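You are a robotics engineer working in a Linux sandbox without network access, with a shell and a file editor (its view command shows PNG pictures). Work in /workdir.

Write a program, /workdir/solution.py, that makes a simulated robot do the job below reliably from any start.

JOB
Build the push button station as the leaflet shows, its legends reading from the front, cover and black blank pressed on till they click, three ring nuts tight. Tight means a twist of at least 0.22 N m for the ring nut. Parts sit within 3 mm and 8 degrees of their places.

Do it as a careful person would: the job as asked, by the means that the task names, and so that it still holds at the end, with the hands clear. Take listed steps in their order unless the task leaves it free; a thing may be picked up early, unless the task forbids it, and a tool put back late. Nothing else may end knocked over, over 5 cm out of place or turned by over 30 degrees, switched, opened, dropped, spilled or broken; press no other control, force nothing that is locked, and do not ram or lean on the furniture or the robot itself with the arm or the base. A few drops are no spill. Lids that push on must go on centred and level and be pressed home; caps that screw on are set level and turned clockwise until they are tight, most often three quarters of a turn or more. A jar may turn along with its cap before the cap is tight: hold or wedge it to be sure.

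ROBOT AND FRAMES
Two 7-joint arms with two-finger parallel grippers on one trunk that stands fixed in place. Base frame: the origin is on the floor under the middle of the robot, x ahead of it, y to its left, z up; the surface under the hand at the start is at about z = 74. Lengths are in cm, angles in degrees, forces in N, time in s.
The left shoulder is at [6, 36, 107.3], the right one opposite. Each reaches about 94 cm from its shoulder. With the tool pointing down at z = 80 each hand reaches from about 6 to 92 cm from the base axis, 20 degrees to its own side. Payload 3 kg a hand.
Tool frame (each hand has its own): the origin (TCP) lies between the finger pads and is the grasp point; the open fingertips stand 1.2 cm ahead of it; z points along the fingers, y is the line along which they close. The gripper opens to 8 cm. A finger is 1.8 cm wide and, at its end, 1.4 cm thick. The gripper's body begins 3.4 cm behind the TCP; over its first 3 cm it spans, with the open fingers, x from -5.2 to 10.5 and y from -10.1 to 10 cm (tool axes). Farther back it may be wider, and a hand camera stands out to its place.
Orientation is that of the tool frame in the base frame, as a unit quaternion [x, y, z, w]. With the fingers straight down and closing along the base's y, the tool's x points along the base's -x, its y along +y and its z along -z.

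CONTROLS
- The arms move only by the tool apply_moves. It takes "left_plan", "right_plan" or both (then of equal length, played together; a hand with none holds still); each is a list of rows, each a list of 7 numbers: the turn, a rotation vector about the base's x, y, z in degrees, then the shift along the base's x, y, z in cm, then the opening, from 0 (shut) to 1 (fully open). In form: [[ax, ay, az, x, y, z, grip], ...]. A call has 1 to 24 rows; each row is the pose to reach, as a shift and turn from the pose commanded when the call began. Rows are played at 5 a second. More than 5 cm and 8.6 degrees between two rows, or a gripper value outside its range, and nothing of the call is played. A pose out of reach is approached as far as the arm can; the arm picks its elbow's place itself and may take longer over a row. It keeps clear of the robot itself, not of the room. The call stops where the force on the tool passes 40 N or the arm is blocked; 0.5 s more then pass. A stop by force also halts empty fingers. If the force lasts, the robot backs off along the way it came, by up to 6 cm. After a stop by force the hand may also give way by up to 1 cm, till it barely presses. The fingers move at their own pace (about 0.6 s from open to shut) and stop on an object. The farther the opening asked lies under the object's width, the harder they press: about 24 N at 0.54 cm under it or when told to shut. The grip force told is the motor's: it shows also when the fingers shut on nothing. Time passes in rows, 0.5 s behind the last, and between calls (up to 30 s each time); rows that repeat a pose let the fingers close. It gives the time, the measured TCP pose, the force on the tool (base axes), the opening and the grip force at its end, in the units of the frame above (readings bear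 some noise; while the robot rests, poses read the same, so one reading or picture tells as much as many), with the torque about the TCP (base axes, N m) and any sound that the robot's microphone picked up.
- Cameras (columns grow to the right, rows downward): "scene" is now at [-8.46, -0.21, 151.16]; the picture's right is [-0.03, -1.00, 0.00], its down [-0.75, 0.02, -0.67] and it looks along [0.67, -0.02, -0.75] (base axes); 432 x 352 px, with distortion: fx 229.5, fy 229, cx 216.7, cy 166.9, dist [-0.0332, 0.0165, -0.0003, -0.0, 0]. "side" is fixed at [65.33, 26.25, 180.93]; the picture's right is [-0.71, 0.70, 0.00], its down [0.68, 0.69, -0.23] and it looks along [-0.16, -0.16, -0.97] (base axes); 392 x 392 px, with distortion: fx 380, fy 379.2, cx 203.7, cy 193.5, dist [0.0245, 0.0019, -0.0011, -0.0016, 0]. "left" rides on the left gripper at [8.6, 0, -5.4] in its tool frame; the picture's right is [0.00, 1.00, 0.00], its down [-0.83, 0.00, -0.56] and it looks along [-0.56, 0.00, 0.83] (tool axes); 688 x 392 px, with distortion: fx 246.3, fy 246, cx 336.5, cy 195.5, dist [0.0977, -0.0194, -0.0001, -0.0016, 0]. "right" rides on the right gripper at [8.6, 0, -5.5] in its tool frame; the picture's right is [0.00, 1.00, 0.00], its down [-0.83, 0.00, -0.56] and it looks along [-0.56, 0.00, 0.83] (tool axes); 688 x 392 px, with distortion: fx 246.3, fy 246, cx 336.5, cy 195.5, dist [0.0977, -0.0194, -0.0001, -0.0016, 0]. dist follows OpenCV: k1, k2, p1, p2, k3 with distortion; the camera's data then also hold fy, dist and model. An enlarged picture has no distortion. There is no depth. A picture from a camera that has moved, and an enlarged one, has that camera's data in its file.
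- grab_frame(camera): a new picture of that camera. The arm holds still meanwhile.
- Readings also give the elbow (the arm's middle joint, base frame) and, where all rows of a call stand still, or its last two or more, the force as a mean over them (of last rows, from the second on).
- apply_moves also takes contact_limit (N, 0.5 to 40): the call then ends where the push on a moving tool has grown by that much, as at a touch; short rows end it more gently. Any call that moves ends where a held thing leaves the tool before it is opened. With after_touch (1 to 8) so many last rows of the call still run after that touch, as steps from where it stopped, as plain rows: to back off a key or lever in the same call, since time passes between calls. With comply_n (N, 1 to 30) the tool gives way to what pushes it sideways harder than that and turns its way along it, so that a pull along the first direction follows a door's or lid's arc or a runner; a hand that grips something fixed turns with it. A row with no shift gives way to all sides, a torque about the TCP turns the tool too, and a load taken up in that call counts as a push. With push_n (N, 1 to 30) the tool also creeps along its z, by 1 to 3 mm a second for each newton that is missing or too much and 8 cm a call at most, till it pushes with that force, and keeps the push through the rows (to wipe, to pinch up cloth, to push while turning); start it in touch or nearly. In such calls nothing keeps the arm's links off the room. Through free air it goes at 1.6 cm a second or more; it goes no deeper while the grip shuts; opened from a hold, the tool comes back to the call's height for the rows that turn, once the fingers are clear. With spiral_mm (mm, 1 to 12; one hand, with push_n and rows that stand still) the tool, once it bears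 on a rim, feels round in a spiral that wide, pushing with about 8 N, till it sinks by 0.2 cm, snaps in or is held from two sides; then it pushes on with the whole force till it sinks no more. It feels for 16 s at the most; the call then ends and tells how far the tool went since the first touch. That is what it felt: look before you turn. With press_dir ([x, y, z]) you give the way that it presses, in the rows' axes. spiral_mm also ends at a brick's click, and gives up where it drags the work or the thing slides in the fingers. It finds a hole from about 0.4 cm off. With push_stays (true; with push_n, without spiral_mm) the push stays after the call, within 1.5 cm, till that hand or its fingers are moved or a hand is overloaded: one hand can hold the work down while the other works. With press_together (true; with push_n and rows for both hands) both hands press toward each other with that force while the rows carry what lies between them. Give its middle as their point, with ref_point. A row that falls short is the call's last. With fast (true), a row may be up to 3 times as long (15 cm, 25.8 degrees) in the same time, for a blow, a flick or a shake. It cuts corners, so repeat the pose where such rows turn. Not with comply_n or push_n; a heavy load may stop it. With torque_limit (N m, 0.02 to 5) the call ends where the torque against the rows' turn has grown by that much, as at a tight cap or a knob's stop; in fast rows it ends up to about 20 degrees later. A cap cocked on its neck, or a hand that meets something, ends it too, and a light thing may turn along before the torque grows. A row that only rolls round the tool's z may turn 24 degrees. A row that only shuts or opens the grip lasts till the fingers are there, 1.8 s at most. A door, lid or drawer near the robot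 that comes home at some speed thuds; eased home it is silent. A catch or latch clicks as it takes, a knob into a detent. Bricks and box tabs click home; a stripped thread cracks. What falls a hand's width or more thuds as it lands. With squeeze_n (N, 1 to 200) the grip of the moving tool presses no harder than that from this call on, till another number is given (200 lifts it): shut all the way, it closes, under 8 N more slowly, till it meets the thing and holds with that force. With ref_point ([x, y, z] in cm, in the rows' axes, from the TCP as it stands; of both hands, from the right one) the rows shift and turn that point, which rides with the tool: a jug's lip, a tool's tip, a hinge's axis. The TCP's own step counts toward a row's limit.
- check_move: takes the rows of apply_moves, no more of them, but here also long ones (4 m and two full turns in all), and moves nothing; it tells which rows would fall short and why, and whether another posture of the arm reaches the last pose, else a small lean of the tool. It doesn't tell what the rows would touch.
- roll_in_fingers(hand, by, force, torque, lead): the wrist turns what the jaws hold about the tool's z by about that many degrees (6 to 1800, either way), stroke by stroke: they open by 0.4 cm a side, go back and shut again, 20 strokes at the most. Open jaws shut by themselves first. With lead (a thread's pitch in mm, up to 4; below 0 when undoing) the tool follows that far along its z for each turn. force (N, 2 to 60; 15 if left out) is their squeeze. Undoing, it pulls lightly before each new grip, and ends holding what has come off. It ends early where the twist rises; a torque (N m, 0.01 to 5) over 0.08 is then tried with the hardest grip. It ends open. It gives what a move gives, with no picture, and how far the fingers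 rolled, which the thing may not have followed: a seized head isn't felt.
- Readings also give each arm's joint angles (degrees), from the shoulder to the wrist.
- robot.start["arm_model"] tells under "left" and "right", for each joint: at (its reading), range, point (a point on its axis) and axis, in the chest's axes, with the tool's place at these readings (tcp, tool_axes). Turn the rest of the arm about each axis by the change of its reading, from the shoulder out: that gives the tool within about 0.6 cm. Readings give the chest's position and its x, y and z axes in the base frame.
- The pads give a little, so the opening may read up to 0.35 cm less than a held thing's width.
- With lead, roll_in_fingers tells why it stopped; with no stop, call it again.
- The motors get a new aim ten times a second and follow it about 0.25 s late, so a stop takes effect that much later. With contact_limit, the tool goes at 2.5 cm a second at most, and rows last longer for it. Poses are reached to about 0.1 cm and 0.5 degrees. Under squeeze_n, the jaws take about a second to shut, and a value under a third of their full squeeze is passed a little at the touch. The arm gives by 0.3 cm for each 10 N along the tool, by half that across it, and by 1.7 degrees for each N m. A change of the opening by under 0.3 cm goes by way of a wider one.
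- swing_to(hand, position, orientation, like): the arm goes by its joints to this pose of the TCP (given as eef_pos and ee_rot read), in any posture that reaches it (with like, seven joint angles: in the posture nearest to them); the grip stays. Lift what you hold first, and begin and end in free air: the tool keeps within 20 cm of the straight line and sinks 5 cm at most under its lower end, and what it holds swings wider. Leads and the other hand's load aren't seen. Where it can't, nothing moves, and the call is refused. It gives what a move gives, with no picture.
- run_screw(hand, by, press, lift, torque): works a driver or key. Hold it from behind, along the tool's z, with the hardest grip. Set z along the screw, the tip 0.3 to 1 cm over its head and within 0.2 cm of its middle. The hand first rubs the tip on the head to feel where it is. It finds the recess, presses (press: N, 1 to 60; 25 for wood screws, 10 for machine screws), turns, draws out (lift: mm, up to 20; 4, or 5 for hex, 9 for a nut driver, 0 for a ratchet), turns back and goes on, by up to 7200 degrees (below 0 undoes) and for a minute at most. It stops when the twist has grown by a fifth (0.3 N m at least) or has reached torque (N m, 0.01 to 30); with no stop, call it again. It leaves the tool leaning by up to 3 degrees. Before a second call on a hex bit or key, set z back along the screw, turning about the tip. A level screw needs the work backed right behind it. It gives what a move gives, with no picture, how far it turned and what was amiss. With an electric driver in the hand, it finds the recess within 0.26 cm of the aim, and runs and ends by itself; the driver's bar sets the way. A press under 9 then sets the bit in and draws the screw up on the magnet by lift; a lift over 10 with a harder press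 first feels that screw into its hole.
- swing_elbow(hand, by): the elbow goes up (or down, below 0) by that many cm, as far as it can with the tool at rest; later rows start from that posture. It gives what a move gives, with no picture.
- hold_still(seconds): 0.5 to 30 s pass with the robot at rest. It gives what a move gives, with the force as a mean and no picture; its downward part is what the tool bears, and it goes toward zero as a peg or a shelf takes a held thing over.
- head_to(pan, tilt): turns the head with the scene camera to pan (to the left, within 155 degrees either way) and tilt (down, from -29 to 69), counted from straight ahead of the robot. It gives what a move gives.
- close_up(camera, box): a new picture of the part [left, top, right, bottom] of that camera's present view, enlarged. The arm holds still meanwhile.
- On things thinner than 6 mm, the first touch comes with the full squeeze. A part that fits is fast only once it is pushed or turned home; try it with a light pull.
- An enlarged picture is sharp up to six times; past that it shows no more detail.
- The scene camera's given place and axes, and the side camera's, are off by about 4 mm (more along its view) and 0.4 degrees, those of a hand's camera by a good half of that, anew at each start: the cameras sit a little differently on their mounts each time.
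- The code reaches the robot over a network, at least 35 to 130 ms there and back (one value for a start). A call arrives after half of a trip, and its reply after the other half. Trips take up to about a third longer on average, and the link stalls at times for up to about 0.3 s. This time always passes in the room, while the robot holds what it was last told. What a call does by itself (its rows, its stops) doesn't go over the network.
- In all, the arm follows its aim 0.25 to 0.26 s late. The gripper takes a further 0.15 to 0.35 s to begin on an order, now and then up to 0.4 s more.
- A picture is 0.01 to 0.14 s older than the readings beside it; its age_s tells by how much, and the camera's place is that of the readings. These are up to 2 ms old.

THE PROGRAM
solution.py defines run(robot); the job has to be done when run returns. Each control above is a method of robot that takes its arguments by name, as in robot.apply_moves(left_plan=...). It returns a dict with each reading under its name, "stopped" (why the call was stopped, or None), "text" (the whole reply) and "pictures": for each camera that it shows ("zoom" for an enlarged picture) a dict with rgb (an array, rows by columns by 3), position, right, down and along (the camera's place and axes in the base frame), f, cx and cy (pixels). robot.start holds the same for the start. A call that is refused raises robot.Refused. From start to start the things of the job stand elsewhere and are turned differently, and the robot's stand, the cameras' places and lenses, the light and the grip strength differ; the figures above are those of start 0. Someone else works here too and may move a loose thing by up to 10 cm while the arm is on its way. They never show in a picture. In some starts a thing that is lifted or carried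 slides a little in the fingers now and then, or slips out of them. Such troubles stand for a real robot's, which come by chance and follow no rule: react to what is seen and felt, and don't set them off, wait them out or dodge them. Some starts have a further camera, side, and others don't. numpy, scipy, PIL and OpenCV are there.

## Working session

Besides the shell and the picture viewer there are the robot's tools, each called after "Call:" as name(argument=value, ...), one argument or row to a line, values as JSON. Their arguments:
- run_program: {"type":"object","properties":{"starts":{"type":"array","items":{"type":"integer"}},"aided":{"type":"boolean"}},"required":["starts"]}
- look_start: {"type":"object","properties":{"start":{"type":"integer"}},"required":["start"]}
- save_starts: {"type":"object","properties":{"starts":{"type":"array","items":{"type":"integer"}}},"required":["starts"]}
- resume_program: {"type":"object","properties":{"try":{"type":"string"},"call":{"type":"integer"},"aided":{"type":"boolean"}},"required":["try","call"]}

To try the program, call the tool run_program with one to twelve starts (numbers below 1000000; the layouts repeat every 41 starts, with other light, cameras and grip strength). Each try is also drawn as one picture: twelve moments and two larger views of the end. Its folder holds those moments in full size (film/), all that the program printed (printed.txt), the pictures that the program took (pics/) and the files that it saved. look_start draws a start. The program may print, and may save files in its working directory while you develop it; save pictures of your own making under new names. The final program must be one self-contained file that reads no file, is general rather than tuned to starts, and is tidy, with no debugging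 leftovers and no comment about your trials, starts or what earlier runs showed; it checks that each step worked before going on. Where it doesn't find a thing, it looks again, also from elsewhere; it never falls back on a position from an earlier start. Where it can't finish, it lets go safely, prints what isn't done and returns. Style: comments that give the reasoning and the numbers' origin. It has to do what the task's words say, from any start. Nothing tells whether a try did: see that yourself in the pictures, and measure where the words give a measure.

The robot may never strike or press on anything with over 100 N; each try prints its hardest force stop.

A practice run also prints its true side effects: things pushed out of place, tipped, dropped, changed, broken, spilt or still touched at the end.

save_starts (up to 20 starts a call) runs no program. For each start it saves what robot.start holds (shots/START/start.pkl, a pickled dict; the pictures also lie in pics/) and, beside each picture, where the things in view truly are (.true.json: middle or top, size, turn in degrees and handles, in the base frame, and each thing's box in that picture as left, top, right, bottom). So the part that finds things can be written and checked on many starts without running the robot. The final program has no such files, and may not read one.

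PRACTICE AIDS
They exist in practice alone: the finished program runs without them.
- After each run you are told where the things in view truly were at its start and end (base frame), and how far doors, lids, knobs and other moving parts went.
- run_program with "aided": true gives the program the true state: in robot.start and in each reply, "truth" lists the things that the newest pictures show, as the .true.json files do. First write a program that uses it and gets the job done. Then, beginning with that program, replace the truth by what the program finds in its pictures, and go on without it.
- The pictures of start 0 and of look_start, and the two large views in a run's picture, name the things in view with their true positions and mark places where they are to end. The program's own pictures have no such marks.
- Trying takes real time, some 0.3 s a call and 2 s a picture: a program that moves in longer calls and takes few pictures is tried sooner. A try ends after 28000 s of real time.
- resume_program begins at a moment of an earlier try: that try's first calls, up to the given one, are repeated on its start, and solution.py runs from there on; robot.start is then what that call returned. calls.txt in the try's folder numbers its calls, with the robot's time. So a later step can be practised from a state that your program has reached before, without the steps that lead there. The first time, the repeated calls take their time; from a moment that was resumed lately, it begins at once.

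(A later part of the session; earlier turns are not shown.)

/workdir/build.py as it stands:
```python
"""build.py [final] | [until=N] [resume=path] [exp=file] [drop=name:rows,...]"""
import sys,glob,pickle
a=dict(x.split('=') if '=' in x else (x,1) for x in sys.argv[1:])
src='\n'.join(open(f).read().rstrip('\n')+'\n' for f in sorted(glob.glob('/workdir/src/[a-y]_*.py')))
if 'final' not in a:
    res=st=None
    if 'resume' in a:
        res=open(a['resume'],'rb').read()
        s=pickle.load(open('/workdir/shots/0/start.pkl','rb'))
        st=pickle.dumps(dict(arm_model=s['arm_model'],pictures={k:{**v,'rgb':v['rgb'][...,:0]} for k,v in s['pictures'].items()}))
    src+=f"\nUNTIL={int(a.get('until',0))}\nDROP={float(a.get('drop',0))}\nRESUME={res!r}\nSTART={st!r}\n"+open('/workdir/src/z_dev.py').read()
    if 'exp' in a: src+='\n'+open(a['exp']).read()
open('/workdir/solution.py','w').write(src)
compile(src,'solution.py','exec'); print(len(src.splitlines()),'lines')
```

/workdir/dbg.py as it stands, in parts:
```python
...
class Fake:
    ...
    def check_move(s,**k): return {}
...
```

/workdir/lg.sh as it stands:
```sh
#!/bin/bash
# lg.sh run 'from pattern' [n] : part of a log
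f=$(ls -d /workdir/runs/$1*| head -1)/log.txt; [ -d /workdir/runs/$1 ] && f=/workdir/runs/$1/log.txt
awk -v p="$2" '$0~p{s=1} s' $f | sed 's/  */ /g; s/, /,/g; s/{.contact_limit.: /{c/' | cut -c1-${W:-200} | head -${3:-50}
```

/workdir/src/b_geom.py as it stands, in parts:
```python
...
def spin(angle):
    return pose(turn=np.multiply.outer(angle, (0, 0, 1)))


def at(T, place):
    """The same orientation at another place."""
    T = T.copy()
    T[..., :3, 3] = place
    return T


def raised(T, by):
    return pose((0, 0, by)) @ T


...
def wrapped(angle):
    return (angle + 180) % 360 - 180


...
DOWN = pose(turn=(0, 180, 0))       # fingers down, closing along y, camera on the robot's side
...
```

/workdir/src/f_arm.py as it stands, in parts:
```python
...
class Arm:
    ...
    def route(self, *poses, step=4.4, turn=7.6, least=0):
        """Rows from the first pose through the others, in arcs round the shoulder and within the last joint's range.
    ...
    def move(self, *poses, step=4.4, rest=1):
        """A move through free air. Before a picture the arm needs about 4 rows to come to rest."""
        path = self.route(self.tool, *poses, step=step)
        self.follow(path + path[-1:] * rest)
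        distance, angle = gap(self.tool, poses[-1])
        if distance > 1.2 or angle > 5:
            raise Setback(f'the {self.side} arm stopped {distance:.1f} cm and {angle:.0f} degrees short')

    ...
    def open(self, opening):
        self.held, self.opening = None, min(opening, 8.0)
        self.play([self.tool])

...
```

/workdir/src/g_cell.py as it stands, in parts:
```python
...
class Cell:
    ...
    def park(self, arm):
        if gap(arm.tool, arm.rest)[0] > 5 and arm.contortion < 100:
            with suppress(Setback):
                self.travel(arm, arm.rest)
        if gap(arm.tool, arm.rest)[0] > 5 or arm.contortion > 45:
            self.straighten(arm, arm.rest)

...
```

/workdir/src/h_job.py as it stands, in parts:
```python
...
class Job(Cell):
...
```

Call:
run_program(
  starts=[297,298,299,300,301,302,303,304,305,306],
  aided=true,
)

```text
start 297: the program ran to its end; ended at 829 s after 459 calls; force stops 0; side effects: none; picture: runs/048_start297/film.png
truly, at the start (base frame, cm): white button operator middle [41.8, 19.0, 78.3], turned -180.0 degrees; white legend plate middle [44.0, -33.0, 75.9], turned -90.0 degrees; green button operator middle [65.1, 33.8, 77.4], turned 92.0 degrees; green legend plate middle [44.0, -40.0, 75.9], turned -90.0 degrees; red button operator middle [41.8, -11.1, 78.3], turned -138.0 degrees; red legend plate middle [44.0, -26.0, 75.9], turned -90.0 degrees; station cover middle [64.8, -8.0, 76.5], turned -90.0 degrees; ring nut middle [55.0, -27.5, 75.4], turned -90.0 degrees; ring nut middle [60.0, -33.7, 75.4], turned -90.0 degrees; ring nut middle [53.5, -38.4, 75.4], turned 145.0 degrees; black hole blank middle [63.0, 12.2, 75.7], turned 26.0 degrees; station box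 middle [53.0, -7.0, 76.8], turned -90.0 degrees; green kit board middle [54.0, -8.0, 75.0], turned -90.0 degrees; leaflet middle [86.0, -8.0, 87.3], turned -91.0 degrees; blue work shirt middle [66.7, -57.7, 78.4]
truly, at the end (base frame, cm): white button operator middle [52.6, 1.8, 79.0], turned 88.0 degrees; white legend plate middle [53.2, 1.8, 79.9], turned -90.0 degrees; green button operator middle [52.6, -4.7, 79.0], turned 89.0 degrees; green legend plate middle [53.2, -4.7, 79.9], turned -90.0 degrees; red button operator middle [52.6, -11.2, 79.0], turned 179.0 degrees; red legend plate middle [53.1, -11.2, 79.9], turned -91.0 degrees; station cover middle [53.0, -8.0, 79.1], turned -90.0 degrees; ring nut middle [52.6, -4.7, 80.6], turned 168.0 degrees; ring nut middle [52.6, 1.8, 80.6], turned -149.0 degrees; ring nut middle [52.6, -11.2, 80.6], turned 79.0 degrees; black hole blank middle [52.5, -17.7, 79.9], turned 112.0 degrees
The station is built.
t 829.0 wall 728

start 298: the program ran to its end; ended at 859 s after 480 calls; force stops 0; side effects: none; picture: runs/048_start298/film.png
truly, at the start (base frame, cm): white button operator middle [36.8, 16.2, 78.3], turned -47.0 degrees; white legend plate middle [39.0, -33.0, 75.9], turned -90.0 degrees; green button operator middle [37.7, 9.4, 78.3], turned 125.0 degrees; green legend plate middle [39.0, -40.0, 75.9], turned -90.0 degrees; red button operator middle [62.5, 22.7, 78.3], turned 36.0 degrees; red legend plate middle [39.0, -26.0, 75.9], turned -90.0 degrees; station cover middle [59.8, -8.0, 76.5], turned -90.0 degrees; ring nut middle [50.0, -27.5, 75.4], turned -90.0 degrees; ring nut middle [55.0, -33.7, 75.4], turned -90.0 degrees; ring nut middle [50.0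, -39.9, 75.4], turned -90.0 degrees; black hole blank middle [58.9, 13.5, 75.7], turned 140.0 degrees; station box middle [48.0, -7.0, 76.8], turned -90.0 degrees; green kit board middle [49.0, -8.0, 75.0], turned -90.0 degrees; leaflet middle [77.4, 2.7, 87.3], turned -87.0 degrees
truly, at the end (base frame, cm): white button operator middle [47.5, 1.8, 79.0], turned 179.0 degrees; white legend plate middle [48.2, 1.8, 79.9], turned -90.0 degrees; green button operator middle [47.5, -4.7, 79.0], turned 88.0 degrees; green legend plate middle [48.1, -4.7, 79.9], turned -91.0 degrees; red button operator middle [47.6, -11.2, 79.0], turned -1.0 degrees; red legend plate middle [48.1, -11.2, 79.9], turned -90.0 degrees; station cover middle [47.9, -8.0, 79.1], turned -90.0 degrees; ring nut middle [47.5, -4.7, 80.6], turned -149.0 degrees; ring nut middle [47.5, 1.8, 80.6], turned -148.0 degrees; ring nut middle [47.6, -11.2, 80.6], turned 166.0 degrees; black hole blank middle [47.5, -17.7, 79.9], turned -154.0 degrees; blue work shirt middle [61.7, -57.7, 78.4]
The station is built.
t 858.6 wall 798

start 299: the program ran to its end; ended at 3423 s after 2358 calls; force stops 0; side effects: none; picture: runs/048_start299/film.png
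truly, at the start (base frame, cm): white button operator middle [57.8, 29.8, 78.3], turned -97.0 degrees; white legend plate middle [34.0, -23.0, 75.9], turned -90.0 degrees; green button operator middle [40.3, 35.5, 78.3], turned 140.0 degrees; green legend plate middle [34.0, -30.0, 75.9], turned -90.0 degrees; red button operator middle [35.8, -8.4, 78.3], turned 21.0 degrees; red legend plate middle [34.0, -16.0, 75.9], turned -90.0 degrees; station cover middle [54.8, 2.0, 76.5], turned -90.0 degrees; ring nut middle [43.3, -16.2, 75.4], turned -30.0 degrees; ring nut middle [50.0, -23.7, 75.4], turned -90.0 degrees; ring nut middle [45.0, -29.9, 75.4], turned -90.0 degrees; black hole blank middle [55.0, 22.0, 75.7], turned -90.0 degrees; leaflet middle [76.3, 12.9, 87.3], turned -95.0 degrees; green kit board middle [44.0, 2.0, 75.0], turned -90.0 degrees; station box middle [43.0, 3.0, 76.8], turned -90.0 degrees; blue work shirt middle [56.7, -47.7, 78.4]
truly, at the end (base frame, cm): white button operator middle [42.6, 11.8, 78.9], turned -90.0 degrees; white legend plate middle [43.2, 11.8, 79.9], turned -89.0 degrees; green button operator middle [42.6, 5.3, 78.9], turned 89.0 degrees; green legend plate middle [43.2, 5.4, 79.9], turned -90.0 degrees; red button operator middle [42.6, -1.1, 78.9], turned 90.0 degrees; red legend plate middle [43.2, -1.1, 79.9], turned -91.0 degrees; station cover middle [43.0, 2.1, 79.1], turned -90.0 degrees; ring nut middle [43.3, -16.2, 75.4], turned -30.0 degrees; ring nut middle [56.0, -27.0, 75.4], turned 45.0 degrees; ring nut middle [45.0, -29.9, 75.4], turned -90.0 degrees; black hole blank middle [55.0, 22.0, 75.7], turned -90.0 degrees; orange relay middle [51.9, -77.2, 77.7], turned -90.0 degrees; blue topped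 relay middle [51.9, -83.8, 77.7], turned -90.0 degrees; blue work shirt middle [56.7, -47.7, 78.4]; grey timer middle [58.5, -77.2, 77.9], turned -90.0 degrees
Setback: the fingers shut to 0.0 cm on the white nut
Setback: the white nut gets no nearer to its seat
Setback: the white nut gets no nearer to its seat
Setback: the white nut gets no nearer to its seat
Setback: the white nut gets no nearer to its seat
Setback: the white nut gets no nearer to its seat
Setback: the white nut gets no nearer to its seat
Setback: the white nut gets no nearer to its seat
Setback: the white nut gets no nearer to its seat
Setback: the white nut gets no nearer to its seat
Setback: the white nut gets no nearer to its seat
Setback: the white nut gets no nearer to its seat
Gave up: the white nut gets no nearer to its seat
Not done: white nut, green nut, red nut, blank, the click of each catch
t 3423.3 wall 3178

start 300: the program ran to its end; ended at 779 s after 456 calls; force stops 0; side effects: none; picture: runs/048_start300/film.png
truly, at the start (base frame, cm): white button operator middle [49.9, 33.7, 78.3], turned 20.0 degrees; white legend plate middle [44.0, -23.0, 75.9], turned -90.0 degrees; green button operator middle [41.0, 26.2, 78.3], turned 64.0 degrees; green legend plate middle [44.0, -30.0, 75.9], turned -90.0 degrees; red button operator middle [58.1, 36.8, 78.3], turned 162.0 degrees; red legend plate middle [44.0, -16.0, 75.9], turned -90.0 degrees; station cover middle [64.8, 2.0, 76.5], turned -90.0 degrees; ring nut middle [55.0, -17.5, 75.4], turned -90.0 degrees; ring nut middle [60.0, -23.7, 75.4], turned -90.0 degrees; ring nut middle [55.0, -29.9, 75.4], turned -90.0 degrees; black hole blank middle [65.1, 20.7, 75.7], turned -143.0 degrees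; leaflet middle [82.7, -2.0, 87.3], turned -92.0 degrees; station box middle [53.0, 3.0, 76.8], turned -90.0 degrees; green kit board middle [54.0, 2.0, 75.0], turned -90.0 degrees; blue work shirt middle [66.7, -47.7, 78.4]
truly, at the end (base frame, cm): white button operator middle [52.6, 11.8, 79.0], turned 88.0 degrees; white legend plate middle [53.2, 11.8, 79.9], turned -92.0 degrees; green button operator middle [52.6, 5.3, 79.0], turned 88.0 degrees; green legend plate middle [53.2, 5.3, 79.9], turned -91.0 degrees; red button operator middle [52.6, -1.2, 79.0], turned 89.0 degrees; red legend plate middle [53.2, -1.2, 79.9], turned -89.0 degrees; station cover middle [53.0, 2.0, 79.1], turned -90.0 degrees; ring nut middle [52.6, 5.3, 80.6], turned -148.0 degrees; ring nut middle [52.6, 11.8, 80.6], turned -11.0 degrees; ring nut middle [52.6, -1.2, 80.6], turned -101.0 degrees; black hole blank middle [52.6, -7.7, 79.9], turned -125.0 degrees; orange relay middle [61.9, -77.2, 77.7], turned -90.0 degrees
The station is built.
t 778.8 wall 675

start 301: the program ran to its end; ended at 977 s after 537 calls; force stops 0; side effects: none; picture: runs/048_start301/film.png
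truly, at the start (base frame, cm): white button operator middle [64.3, 23.2, 78.3], turned 53.0 degrees; white legend plate middle [39.0, -33.0, 75.9], turned -90.0 degrees; green button operator middle [52.5, 17.6, 78.3], turned 78.0 degrees; green legend plate middle [39.0, -40.0, 75.9], turned -90.0 degrees; red button operator middle [40.0, -10.5, 78.3], turned 77.0 degrees; red legend plate middle [39.0, -26.0, 75.9], turned -90.0 degrees; station cover middle [60.8, -11.8, 76.5], turned -109.0 degrees; ring nut middle [50.0, -27.5, 75.4], turned -90.0 degrees; ring nut middle [55.0, -33.7, 75.4], turned -90.0 degrees; ring nut middle [50.0, -39.9, 75.4], turned -90.0 degrees; black hole blank middle [60.0, 12.0, 75.7], turned -90.0 degrees; blue work shirt middle [61.7, -57.7, 78.4]; station box middle [48.0, -7.0, 76.8], turned -90.0 degrees; green kit board middle [49.0, -8.0, 75.0], turned -90.0 degrees; leaflet middle [87.1, -19.9, 87.3], turned -73.0 degrees
truly, at the end (base frame, cm): white button operator middle [47.6, 1.7, 79.0], turned 89.0 degrees; white legend plate middle [48.2, 1.7, 79.9], turned -91.0 degrees; green button operator middle [47.6, -4.8, 79.0], turned 89.0 degrees; green legend plate middle [48.2, -4.8, 79.9], turned -90.0 degrees; red button operator middle [47.6, -11.3, 79.0], turned 88.0 degrees; red legend plate middle [48.2, -11.3, 79.9], turned -90.0 degrees; station cover middle [48.0, -8.0, 79.1], turned -90.0 degrees; ring nut middle [47.6, -4.8, 80.6], turned -146.0 degrees; ring nut middle [47.6, 1.7, 80.6], turned -101.0 degrees; ring nut middle [47.6, -11.3, 80.6], turned -57.0 degrees; black hole blank middle [47.6, -17.8, 79.9], turned -173.0 degrees; blue work shirt middle [61.7, -57.7, 78.4]
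Setback: the white plate slipped out of the fingers
Setback: the red plate slipped out of the fingers
The station is built.
t 977.1 wall 818

start 302: the program ran to its end; ended at 810 s after 449 calls; force stops 0; side effects: none; picture: runs/048_start302/film.png
truly, at the start (base frame, cm): white button operator middle [33.0, 16.0, 78.3], turned 102.0 degrees; white legend plate middle [34.0, -28.0, 75.9], turned -90.0 degrees; green button operator middle [49.8, 39.0, 77.4], turned 168.0 degrees; green legend plate middle [34.0, -35.0, 75.9], turned -90.0 degrees; red button operator middle [58.0, 23.3, 78.3], turned 91.0 degrees; red legend plate middle [34.0, -21.0, 75.9], turned -90.0 degrees; station cover middle [54.8, -3.0, 76.5], turned -90.0 degrees; ring nut middle [46.9, -22.1, 75.4], turned -175.0 degrees; ring nut middle [50.0, -28.7, 75.4], turned -90.0 degrees; ring nut middle [46.9, -35.2, 75.4], turned -26.0 degrees; black hole blank middle [55.0, 17.0, 75.7], turned -90.0 degrees; station box middle [43.0, -2.0, 76.8], turned -90.0 degrees; green kit board middle [44.0, -3.0, 75.0], turned -90.0 degrees; leaflet middle [82.9, 8.8, 87.3], turned -81.0 degrees
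truly, at the end (base frame, cm): white button operator middle [42.6, 6.8, 79.0], turned 178.0 degrees; white legend plate middle [43.2, 6.8, 79.9], turned -90.0 degrees; green button operator middle [42.6, 0.3, 79.0], turned 88.0 degrees; green legend plate middle [43.2, 0.3, 79.9], turned -90.0 degrees; red button operator middle [42.6, -6.2, 79.0], turned 89.0 degrees; red legend plate middle [43.2, -6.2, 79.9], turned -90.0 degrees; station cover middle [43.0, -3.0, 79.1], turned -90.0 degrees; ring nut middle [42.6, -6.2, 80.6], turned 79.0 degrees; ring nut middle [42.6, 6.8, 80.6], turned -55.0 degrees; ring nut middle [42.6, 0.3, 80.6], turned 33.0 degrees; black hole blank middle [42.5, -12.7, 79.9], turned 10.0 degrees; blue work shirt middle [56.7, -52.7, 78.4]; orange relay middle [51.9, -82.2, 77.7], turned -90.0 degrees; blue topped relay middle [51.9, -88.8, 77.7], turned -90.0 degrees; grey timer middle [58.5, -82.2, 77.9], turned -90.0 degrees
The station is built.
t 809.6 wall 697

start 303: the program ran to its end; ended at 1067 s after 569 calls; force stops 0; side effects: none; picture: runs/048_start303/film.png
truly, at the start (base frame, cm): white button operator middle [64.1, 11.6, 77.3], turned 56.0 degrees; white legend plate middle [34.0, -43.0, 75.9], turned -90.0 degrees; green button operator middle [42.6, 12.6, 78.3], turned -122.0 degrees; green legend plate middle [34.0, -50.0, 75.9], turned -90.0 degrees; red button operator middle [69.2, 10.5, 77.4], turned -37.0 degrees; red legend plate middle [34.0, -36.0, 75.9], turned -90.0 degrees; station cover middle [54.8, -18.0, 76.5], turned -90.0 degrees; ring nut middle [45.0, -37.5, 75.4], turned -90.0 degrees; ring nut middle [51.2, -40.4, 75.4], turned 27.0 degrees; ring nut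 middle [44.6, -47.4, 75.4], turned -41.0 degrees; black hole blank middle [55.0, 2.0, 75.7], turned -90.0 degrees; station box middle [43.0, -17.0, 76.8], turned -90.0 degrees; green kit board middle [44.0, -18.0, 75.0], turned -90.0 degrees; leaflet middle [76.5, -18.0, 87.3], turned -89.0 degrees
truly, at the end (base frame, cm): white button operator middle [42.6, -8.2, 79.0], turned 88.0 degrees; white legend plate middle [43.2, -8.2, 79.9], turned -90.0 degrees; green button operator middle [42.6, -14.7, 79.0], turned -92.0 degrees; green legend plate middle [43.2, -14.7, 79.9], turned -90.0 degrees; red button operator middle [42.5, -21.2, 79.0], turned 178.0 degrees; red legend plate middle [43.2, -21.2, 79.9], turned -90.0 degrees; station cover middle [43.0, -18.0, 79.1], turned -90.0 degrees; ring nut middle [42.6, -8.2, 80.6], turned -151.0 degrees; ring nut middle [42.5, -21.2, 80.6], turned -58.0 degrees; ring nut middle [42.6, -14.7, 80.6], turned -103.0 degrees; black hole blank middle [42.5, -27.7, 79.9], turned -165.0 degrees; blue work shirt middle [56.7, -67.7, 78.4]
Setback: the white operator is hidden, or no longer where it was
Setback: the red operator slipped out of the fingers
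The station is built.
t 1066.5 wall 893

start 304: the program ran to its end; ended at 844 s after 463 calls; force stops 0; side effects: none; picture: runs/048_start304/film.png
truly, at the start (base frame, cm): white button operator middle [35.2, 31.8, 78.3], turned 10.0 degrees; white legend plate middle [34.0, -28.0, 75.9], turned -90.0 degrees; green button operator middle [26.5, 17.9, 78.0], turned 129.0 degrees; green legend plate middle [34.0, -35.0, 75.9], turned -90.0 degrees; red button operator middle [34.7, 22.9, 78.3], turned 34.0 degrees; red legend plate middle [34.0, -21.0, 75.9], turned -90.0 degrees; station cover middle [54.8, -3.0, 76.5], turned -90.0 degrees; ring nut middle [46.9, -21.0, 75.4], turned -6.0 degrees; ring nut middle [50.0, -28.7, 75.4], turned -90.0 degrees; ring nut middle [45.0, -34.9, 75.4], turned -90.0 degrees; black hole blank middle [53.4, 14.3, 75.7], turned 163.0 degrees; leaflet middle [77.7, 2.1, 87.3], turned -99.0 degrees; station box middle [43.0, -2.0, 76.8], turned -90.0 degrees; green kit board middle [44.0, -3.0, 75.0], turned -90.0 degrees
truly, at the end (base frame, cm): white button operator middle [42.5, 6.7, 79.0], turned 88.0 degrees; white legend plate middle [43.0, 6.7, 79.9], turned -90.0 degrees; green button operator middle [42.5, 0.2, 79.0], turned 88.0 degrees; green legend plate middle [43.1, 0.2, 79.9], turned -90.0 degrees; red button operator middle [42.4, -6.2, 79.0], turned 0.0 degrees; red legend plate middle [43.1, -6.3, 79.9], turned -89.0 degrees; station cover middle [42.9, -3.0, 79.1], turned -90.0 degrees; ring nut middle [42.5, 0.2, 80.6], turned -103.0 degrees; ring nut middle [42.5, 6.7, 80.6], turned -13.0 degrees; ring nut middle [42.4, -6.2, 80.6], turned 170.0 degrees; black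 hole blank middle [42.5, -12.8, 79.9], turned 97.0 degrees; blue work shirt middle [56.7, -52.7, 78.4]; orange relay middle [51.9, -82.2, 77.7], turned -90.0 degrees; blue topped relay middle [51.9, -88.8, 77.7], turned -90.0 degrees; grey timer middle [58.5, -82.2, 77.9], turned -90.0 degrees
The station is built.
t 843.5 wall 726

start 305: the program ran to its end; ended at 878 s after 504 calls; force stops 0; side effects: none; picture: runs/048_start305/film.png
truly, at the start (base frame, cm): white button operator middle [40.1, 2.2, 77.4], turned 13.0 degrees; white legend plate middle [49.0, -43.0, 75.9], turned -90.0 degrees; green button operator middle [80.6, -9.3, 77.4], turned 0.0 degrees; green legend plate middle [49.0, -50.0, 75.9], turned -90.0 degrees; red button operator middle [49.9, 2.3, 78.3], turned 57.0 degrees; red legend plate middle [49.0, -36.0, 75.9], turned -90.0 degrees; station cover middle [70.0, -28.9, 76.2], turned -73.0 degrees; ring nut middle [60.0, -37.5, 75.4], turned -90.0 degrees; ring nut middle [65.0, -43.7, 75.4], turned -90.0 degrees; ring nut middle [58.7, -47.3, 75.4], turned -136.0 degrees; black hole blank middle [70.0, 2.0, 75.7], turned -90.0 degrees; station box middle [58.0, -17.0, 76.8], turned -90.0 degrees; green kit board middle [59.0, -18.0, 75.0], turned -90.0 degrees
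truly, at the end (base frame, cm): white button operator middle [57.5, -8.3, 79.0], turned -1.0 degrees; white legend plate middle [58.1, -8.2, 79.9], turned -90.0 degrees; green button operator middle [57.5, -14.8, 79.0], turned -2.0 degrees; green legend plate middle [58.1, -14.7, 79.9], turned -90.0 degrees; red button operator middle [57.5, -21.3, 79.0], turned -2.0 degrees; red legend plate middle [58.1, -21.3, 79.9], turned -90.0 degrees; station cover middle [57.9, -18.0, 79.1], turned -90.0 degrees; ring nut middle [57.5, -14.8, 80.6], turned 167.0 degrees; ring nut middle [57.5, -8.3, 80.6], turned -102.0 degrees; ring nut middle [57.5, -21.3, 80.6], turned -150.0 degrees; black hole blank middle [57.5, -27.7, 79.9], turned -177.0 degrees
The station is built.
t 877.9 wall 769

start 306: the program ran to its end; ended at 889 s after 484 calls; force stops 0; side effects: none; picture: runs/048_start306/film.png
truly, at the start (base frame, cm): white button operator middle [67.0, 14.1, 75.9], turned -171.0 degrees; white legend plate middle [34.0, -33.0, 75.9], turned -90.0 degrees; green button operator middle [34.6, 1.6, 78.3], turned 61.0 degrees; green legend plate middle [34.0, -40.0, 75.9], turned -90.0 degrees; red button operator middle [62.6, -9.4, 77.4], turned -114.0 degrees; red legend plate middle [34.0, -26.0, 75.9], turned -90.0 degrees; station cover middle [54.8, -8.0, 76.5], turned -90.0 degrees; ring nut middle [45.0, -27.5, 75.4], turned -90.0 degrees; ring nut middle [51.1, -30.9, 75.4], turned -139.0 degrees; ring nut middle [45.0, -39.9, 75.4], turned -90.0 degrees; black hole blank middle [53.6, 12.3, 75.7], turned -137.0 degrees; station box middle [43.0, -7.0, 76.8], turned -90.0 degrees; green kit board middle [44.0, -8.0, 75.0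], turned -90.0 degrees; leaflet middle [81.1, -17.1, 87.3], turned -98.0 degrees; blue work shirt middle [56.7, -57.7, 78.4]
truly, at the end (base frame, cm): white button operator middle [42.6, 1.8, 79.0], turned -2.0 degrees; white legend plate middle [43.2, 1.7, 79.9], turned -90.0 degrees; green button operator middle [42.6, -4.7, 79.0], turned -2.0 degrees; green legend plate middle [43.2, -4.7, 79.9], turned -91.0 degrees; red button operator middle [42.6, -11.2, 79.0], turned -92.0 degrees; red legend plate middle [43.1, -11.3, 79.9], turned -90.0 degrees; station cover middle [43.0, -8.0, 79.1], turned -90.0 degrees; ring nut middle [42.6, -4.7, 80.6], turned -147.0 degrees; ring nut middle [42.6, 1.8, 80.6], turned -12.0 degrees; ring nut middle [42.6, -11.2, 80.6], turned 166.0 degrees; black hole blank middle [42.5, -17.7, 79.9], turned -61.0 degrees; blue work shirt middle [56.7, -57.7, 78.4]; orange relay middle [51.9, -87.2, 77.7], turned -90.0 degrees
The station is built.
t 888.5 wall 730
```

```bash
cd /workdir; W=170 ./lg.sh 048_start299 'SETBACK.*shut to' 75 | grep -E "plan|CHOOSE|hunt#|MAKE|check|SETBACK|DRAG|PUT" | head -24; grep "  plan" runs/048_start299/log.txt | tail -8 | cut -c1-200
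```

```text
[234 357s] SETBACK Setback the fingers shut to 0.0 cm on the white nut
[249 389s] hunt#112 white nut v[44,45,46] [0.61,0.61,0.61,0.61,0.36,0.18,0.08,0.08,0.0] [ 55.54 -29.96 74.94] h96.7 t1.2 err [ 0.05 -0.06 0.04] true y-83.0 t0
[249 389s] CHOOSE white nut right (wall 303)
[250 389s] check right hand would fall short: row 14,15 (row 14: joint 7 at its end (1 is at the shoulder); short by 1.6 cm and 115.0 degrees; another posture of the arm 
[251 389s] check right hand would fall short: row 14,15,16,17 (row 14: joint 7 at its end (1 is at the shoulder); short by 1.2 cm and 105.0 degrees; another posture of th
[252 389s] check right hand would fall short: row 12,13 (row 12: joint 7 at its end (1 is at the shoulder); short by 4.0 cm and 113.0 degrees; another posture of the arm 
[253 389s] check right hand would fall short: row 12,13,14,15 (row 12: joint 7 at its end (1 is at the shoulder); short by 2.1 cm and 95.0 degrees; another posture of the
[254 389s] check right hand would fall short: row 9,10,11,12,13,14,15,16,17 (row 9: joint 7 at its end (1 is at the shoulder); short by 0.4 cm and 80.0 degrees; another p
[255 389s] check right hand would fall short: row 12,13 (row 12: joint 7 at its end (1 is at the shoulder); short by 2.1 cm and 115.0 degrees; another posture of the arm 
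[256 389s] check right hand would fall short: row 9,10,11,12,13,14,15,16,17 (row 9: joint 7 at its end (1 is at the shoulder); short by 0.4 cm and 80.0 degrees; another p
[257 389s] check right hand would fall short: row 12,13,14,15 (row 12: joint 7 at its end (1 is at the shoulder); short by 1.5 cm and 103.0 degrees; another posture of th
[258 389s] check right hand would fall short: row 13,14,15 (row 13: joint 2,7 at its end (1 is at the shoulder); short by 3.8 cm and 109.0 degrees; another posture of the
[259 389s] check right hand would fall short: row 12,13,14,15 (row 12: joint 7 at its end (1 is at the shoulder); short by 2.7 cm and 84.0 degrees; another posture of the
[260 389s] check right hand would fall short: row 12,13 (row 12: joint 7 at its end (1 is at the shoulder); short by 2.7 cm and 114.0 degrees; another posture of the arm 
[261 389s] check right hand would fall short: row 12,13,14,15 (row 12: joint 7 at its end (1 is at the shoulder); short by 1.7 cm and 100.0 degrees; another posture of th
[262 389s] plan right pick [ 55.57 -29.95 76.32] y-83.3 l1.2 w 3.8 place ('[ 56. -27. 76.28] y60.0 l0.0',0) STOPOVER
[269 415s] PUT_DOWN right (wall 323)
[287 447s] hunt#121 white nut v[48,49,50] [0.6,0.6,0.6,0.6,0.6,0.58,0.58,0.57,0.12] [ 56.15 -27.13 74.88] h104.6 t0.5 err [ 0.05 -0.02 -0.02] true y60.0 t0
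[287 447s] CHOOSE white nut right (wall 356)
[288 447s] check right hand would fall short: row 12,13,14 (row 12: joint 7 at its end (1 is at the shoulder); short by 3.8 cm and 119.0 degrees; another posture of the a
[2076 2987s]   plan right pick [ 56.07 -27.08  76.26] y45.4 l0.5 w 3.8 place ('[ 56.   -27.    76.28] y45.0 l0.0', 0) STOPOVER
[2112 3040s]   plan right pick [ 56.07 -27.15  76.28] y45.5 l0.3 w 3.8 place ('[ 56.   -27.    76.28] y60.0 l0.0', 0) STOPOVER
[2150 3095s]   plan right pick [ 56.08 -27.06  76.26] y59.0 l0.7 w 3.8 place ('[ 56.   -27.    76.28] y45.0 l0.0', 0) STOPOVER
[2193 3159s]   plan right pick [ 56.08 -26.94  76.3 ] y44.7 l0.1 w 3.8 place ('[ 56.   -27.    76.28] y45.0 l0.0', 0) STOPOVER
[2230 3212s]   plan right pick [ 56.08 -27.08  76.29] y45.0 l0.3 w 3.8 place ('[ 56.   -27.    76.28] y45.0 l0.0', 0) STOPOVER
[2267 3265s]   plan right pick [ 56.02 -26.96  76.26] y44.3 l0.6 w 3.8 place ('[ 56.   -27.    76.28] y45.0 l0.0', 0) STOPOVER
[2305 3318s]   plan right pick [ 56.01 -27.05  76.28] y43.7 l0.3 w 3.8 place ('[ 56.   -27.    76.28] y45.0 l0.0', 0) STOPOVER
[2341 3370s]   plan right pick [ 56.16 -27.07  76.28] y44.9 l0.3 w 3.8 place ('[ 56.   -27.    76.28] y45.0 l0.0', 0) STOPOVER
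```

View /workdir/runs/048_start299/film.png

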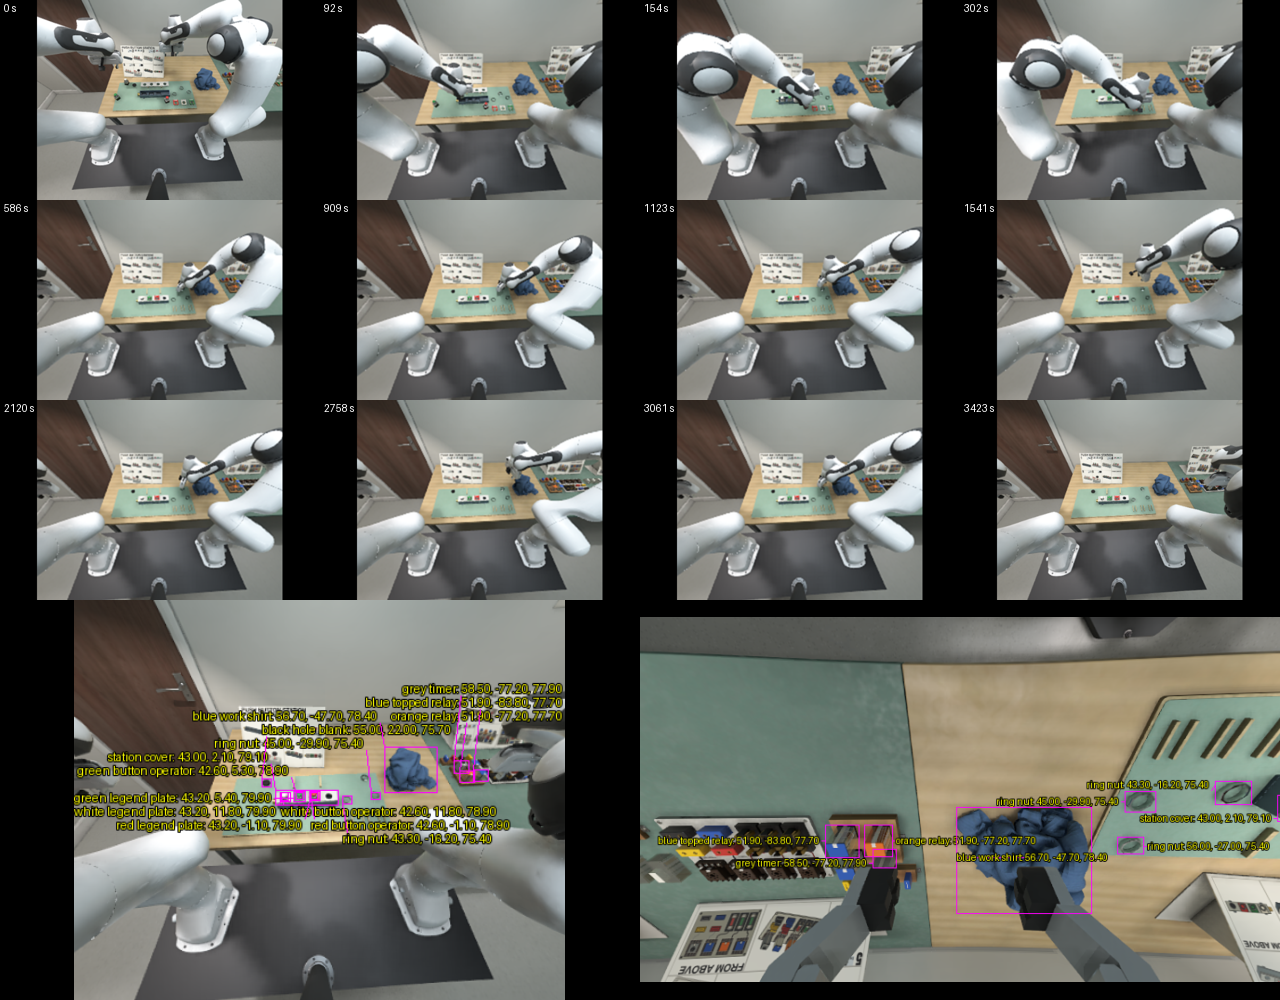

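```bash
cd /workdir && grep -E "travel.move r|swing right|SETBACK|FIT " runs/048_start299/log.txt | sed 's/  */ /g; s/, /,/g; s/ F \[.*w [0-9.]* / /' | cut -c1-120 | sed -n '1,60p' | grep -v FIT | head -44; grep -m3 "check right" runs/048_start299/log.txt | cut -c1-330; grep -c swing runs/048_start299/log.txt
```

```text
[2 9s] travel.move r 24 [ 28.97 -62.89 105.38] y0.1 l0.0 J [-24,-37,-24,154,-16,62,-36] 
[23 53s] travel.move r 24 [36.46 2.98 93. ] y0.0 l0.0 J [22,4,29,138,-3,39,54] 
[24 54s] travel.move r 1 [36.71 3.08 93.27] y0.0 l0.0 J [22,4,29,137,-3,40,54] 
[27 57s] travel.move r 8 [40.63 4.42 87.99] y-30.1 l0.2 J [26,16,23,131,-11,35,87] 
[30 60s] travel.move r 12 [46.17 3.04 87.8 ] y0.2 l30.0 J [12,34,30,105,3,69,39] 
[33 64s] travel.move r 18 [41.96 0.46 87.98] y75.0 l0.4 J [4,16,40,134,-18,35,-17] 
[35 70s] travel.move r 24 [ 28.95 -63.02 105.48] y-0.3 l0.1 J [-49,-34,-1,154,-1,60,-49] 
[36 71s] travel.move r 1 [ 29.07 -62.96 105.13] y0.2 l0.1 J [-49,-34,-1,154,-1,60,-49] 
[225 345s] travel.move r 18 [ 47.27 -23.51 86.44] y0.2 l0.1 J [-21,5,37,150,-7,26,22] 
[228 350s] travel.move r 17 [ 50.03 -23.95 82.84] y90.1 l0.5 J [-31,19,42,144,-29,25,-54] 
[234 357s] SETBACK Setback the fingers shut to 0.0 cm on the white nut
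[238 366s] travel.move r 17 [36.6 3.15 93.15] y0.0 l0.3 J [0,6,52,137,-7,40,57] 
[241 377s] travel.move r 12 [ 47.36 -23.5 86.44] y0.1 l0.4 J [-18,5,34,150,-7,26,22] 
[244 382s] travel.move r 18 [ 51.22 -28.73 92.54] y104.7 l0.1 J [-22,-2,32,145,2,37,-97] 
[247 388s] travel.move r 24 [ 47.62 -19.35 92.29] y-59.9 l0.5 J [-18,-4,40,147,4,35,79] 
[248 389s] travel.move r 2 [ 47.54 -19.45 92.29] y-59.9 l0.3 J [-18,-4,40,147,4,36,79] 
[263 407s] travel.move r 9 [ 55.49 -29.67 82.73] y-83.4 l1.4 J [-22,21,28,136,-21,29,106] 
[279 436s] travel.move r 17 [ 53.55 -26.4 86.47] y-15.1 l0.3 J [-26,14,36,140,-15,30,37] 
[282 441s] travel.move r 19 [ 55.97 -32.01 92.34] y89.8 l0.1 J [-46,8,50,136,-10,39,-78] 
[285 446s] travel.move r 24 [ 55.01 -22.14 92.51] y-74.7 l0.3 J [-18,7,34,135,-7,39,95] 
[286 447s] travel.move r 2 [ 54.9 -22.14 92.3 ] y-75.2 l0.3 J [-18,7,34,135,-6,39,95] 
[303 469s] travel.move r 23 [ 56.21 -27.09 82.72] y59.7 l0.5 J [-37,28,44,133,-38,32,-23] 
[317 490s] travel.move r 13 [ 53.31 -27.1 86.57] y0.0 l0.3 J [-33,14,42,141,-19,30,24] 
[320 495s] travel.move r 18 [ 57.33 -31.7 92.42] y105.0 l0.3 J [-61,17,66,133,-24,42,-83] 
[323 501s] travel.move r 24 [ 54.87 -22.18 92.38] y-75.2 l0.5 J [-25,8,41,136,-8,38,97] 
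[324 502s] travel.move r 4 [ 54.96 -22.19 92.28] y-74.8 l0.2 J [-25,8,40,135,-9,39,97] 
[341 523s] travel.move r 22 [ 55.92 -26.91 82.71] y45.6 l0.6 J [-38,27,44,134,-39,31,-8] 
[355 545s] travel.move r 13 [ 53.24 -26.79 86.42] y0.3 l0.4 J [-37,15,46,140,-22,31,27] 
[358 550s] travel.move r 18 [ 57.21 -31.93 92.39] y104.5 l0.1 J [-67,22,71,133,-30,44,-79] 
[361 555s] travel.move r 24 [ 54.71 -22.16 92.4 ] y-75.0 l0.2 J [-31,8,47,135,-10,39,98] 
[362 557s] travel.move r 4 [ 54.71 -22.14 92.41] y-74.8 l0.0 J [-31,8,47,135,-10,39,98] 
[379 578s] travel.move r 22 [ 55.83 -26.95 82.8 ] y44.4 l0.2 J [-42,29,48,133,-42,34,-5] 
[393 599s] travel.move r 13 [ 53.32 -26.72 86.54] y0.1 l0.2 J [-42,17,50,140,-24,32,28] 
[396 604s] travel.move r 18 [ 57.28 -31.85 92.37] y105.0 l0.1 J [-70,28,75,132,-38,48,-74] 
[399 610s] travel.move r 24 [ 54.58 -22.2 92.55] y-75.3 l0.3 J [-34,8,49,135,-11,40,99] 
[400 611s] travel.move r 4 [ 54.87 -22.14 92.22] y-74.6 l0.2 J [-33,10,49,135,-11,39,98] 
[417 632s] travel.move r 22 [ 55.99 -27.05 82.69] y44.0 l0.3 J [-45,32,51,133,-46,35,-2] 
[427 649s] SETBACK Setback the white nut gets no nearer to its seat
[430 655s] travel.move r 13 [37.07 3.1 93.37] y-0.3 l0.4 J [-19,11,70,136,-16,41,63] 
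[433 660s] travel.move r 13 [ 52.95 -26.85 86.42] y-0.0 l0.2 J [-44,17,52,141,-26,31,30] 
[436 665s] travel.move r 18 [ 57.3 -31.87 92.49] y105.2 l0.3 J [-72,31,77,131,-41,49,-72] 
[440 671s] travel.move r 24 [ 53.49 -22.67 92.17] y-60.0 l0.2 J [-40,7,56,138,-10,38,83] 
[441 672s] travel.move r 2 [ 53.53 -22.67 92.38] y-59.9 l0.2 J [-40,7,56,138,-10,38,83] 
[458 691s] travel.move r 19 [ 56.06 -26.83 82.72] y43.9 l2.1 J [-45,33,52,131,-47,38,0] 
[250 389s]   check right hand would fall short: row 14, 15 (row 14: joint 7 at its end (1 is at the shoulder); short by 1.6 cm and 115.0 degrees; another posture of the arm reaches the last pose)
[251 389s]   check right hand would fall short: row 14, 15, 16, 17 (row 14: joint 7 at its end (1 is at the shoulder); short by 1.2 cm and 105.0 degrees; another posture of the arm reaches the last pose)
[252 389s]   check right hand would fall short: row 12, 13 (row 12: joint 7 at its end (1 is at the shoulder); short by 4.0 cm and 113.0 degrees; another posture of the arm reaches the last pose)
1
```

```bash
cd /workdir && grep -c -E "joint [0-9,]*7 at its end.*short by [0-9.]+ cm and ([5-9][0-9]|1[0-9][0-9])\." runs/04[678]*/log.txt | sed 's/runs.//; s/.log.txt//; s/_start/_/' | grep -v ":0" | tr '\n' ' '; echo; grep -n "def turn_between" -A6 src/b_geom.py; cat > tmp/exp_wrap.py <<'E'
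def run(robot):
    global _LOG, _REC
    _LOG = open('log.txt', 'w'); _REC = open('fits.pkl', 'wb')
    job = Job(robot); arm = job.arms[1]
    job.park(job.arms[0])
    arm.move(at(spin(-75) @ DOWN, (55, -22, 95)))
    print(arm.joints)
    for total in (170, 200, 230):
        angles = np.linspace(0, total, 12)[1:]
        for label, a in (('wrapped', wrapped(angles)), ('plain', angles)):
            try:
                r = robot.check_move(right_plan=[[0, 0, float(v), 0, 0, 0, 1] for v in a])
                print(total, label, r['text'][:190].replace('\n', ' | '))
            except robot.Refused as e: print(total, label, 'refused', e)
    goal = at(spin(135) @ DOWN, (56, -27, 84)); seat = at(spin(45) @ DOWN, (42.6, 11.8, 86))
    rows = arm.route(arm.tool, goal, raised(goal, -5), goal, seat, step=15, turn=22.5)
    plan = arm.plan(rows)['right_plan']
    print([round(r[2]) for r in plan]); print(robot.check_move(right_plan=plan)['text'][:190])
    plan = [[*r[:2], r[2] % 360, *r[3:]] for r in plan]
    print(robot.check_move(right_plan=plan)['text'][:190])
E
python3 build.py exp=tmp/exp_wrap.py
```

```text
047_288:4 047_289:4 047_290:1 047_295:5 048_297:2 048_298:5 048_299:727 048_301:4 048_302:3 048_303:2 048_305:5 048_306:4 
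40:def turn_between(A, B):
41-    return Rotation.from_matrix(B[:3, :3] @ A[:3, :3].T).as_rotvec(degrees=True)
42-
43-
44-def gap(A, B):
45-    """Distance and angle between two poses."""
46-    return norm(A[:3, 3] - B[:3, 3]), norm(turn_between(A, B))
2282 lines
```

Call:
run_program(
  starts=[299],
  aided=true,
)

```text
start 299: the program ran to its end; ended at 7 s after 10 calls; force stops 0; side effects: none; picture: runs/049_start299/film.png
truly, at the start (base frame, cm): white button operator middle [57.8, 29.8, 78.3], turned -97.0 degrees; white legend plate middle [34.0, -23.0, 75.9], turned -90.0 degrees; green button operator middle [40.3, 35.5, 78.3], turned 140.0 degrees; green legend plate middle [34.0, -30.0, 75.9], turned -90.0 degrees; red button operator middle [35.8, -8.4, 78.3], turned 21.0 degrees; red legend plate middle [34.0, -16.0, 75.9], turned -90.0 degrees; station cover middle [54.8, 2.0, 76.5], turned -90.0 degrees; ring nut middle [43.3, -16.2, 75.4], turned -30.0 degrees; ring nut middle [50.0, -23.7, 75.4], turned -90.0 degrees; ring nut middle [45.0, -29.9, 75.4], turned -90.0 degrees; black hole blank middle [55.0, 22.0, 75.7], turned -90.0 degrees; leaflet middle [76.3, 12.9, 87.3], turned -95.0 degrees; green kit board middle [44.0, 2.0, 75.0], turned -90.0 degrees; station box middle [43.0, 3.0, 76.8], turned -90.0 degrees; blue work shirt middle [56.7, -47.7, 78.4]
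truly, at the end (base frame, cm): white button operator middle [57.8, 29.8, 78.3], turned -97.0 degrees; white legend plate middle [34.0, -23.0, 75.9], turned -90.0 degrees; green button operator middle [40.3, 35.5, 78.3], turned 140.0 degrees; green legend plate middle [34.0, -30.0, 75.9], turned -90.0 degrees; red button operator middle [35.8, -8.4, 78.3], turned 21.0 degrees; red legend plate middle [34.0, -16.0, 75.9], turned -90.0 degrees; station cover middle [54.8, 2.0, 76.5], turned -90.0 degrees; ring nut middle [43.3, -16.2, 75.4], turned -30.0 degrees; ring nut middle [50.0, -23.7, 75.4], turned -90.0 degrees; ring nut middle [45.0, -29.9, 75.4], turned -90.0 degrees; black hole blank middle [55.0, 22.0, 75.7], turned -90.0 degrees; blue work shirt middle [56.7, -47.7, 78.4]; green kit board middle [44.0, 2.0, 75.0], turned -90.0 degrees; station box middle [43.0, 3.0, 76.8], turned -90.0 degrees; leaflet middle [76.3, 12.9, 87.3], turned -95.0 degrees
[ 20.3   3.1  -4.4 134.3   0.3  42.5  90.8]
170 wrapped every row is in reach
170 plain every row is in reach
200 wrapped right hand would fall short: row 10, 11 (row 10: joint 2, 7 at its end (1 is at the shoulder); short by 0.1 cm and 101.0 degrees; another posture of the arm reaches the last pose)
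200 plain every row is in reach
230 wrapped right hand would fall short: row 9, 10, 11 (row 9: joint 2, 7 at its end (1 is at the shoulder); short by 0.1 cm and 95.0 degrees; another posture of the arm reaches the last pose)
230 plain every row is in reach
[21, 42, 63, 84, 105, 126, 147, 168, -171, -150, -150, -150, -172, 165, 143, 120]
right hand would fall short: row 9, 10, 11, 12, 13, 14 (row 9: joint 7 at its end (1 is at the shoulder); short by 0.3 cm and 90.0 degrees; another posture of the arm reaches the last pose)
every row is in reach
```

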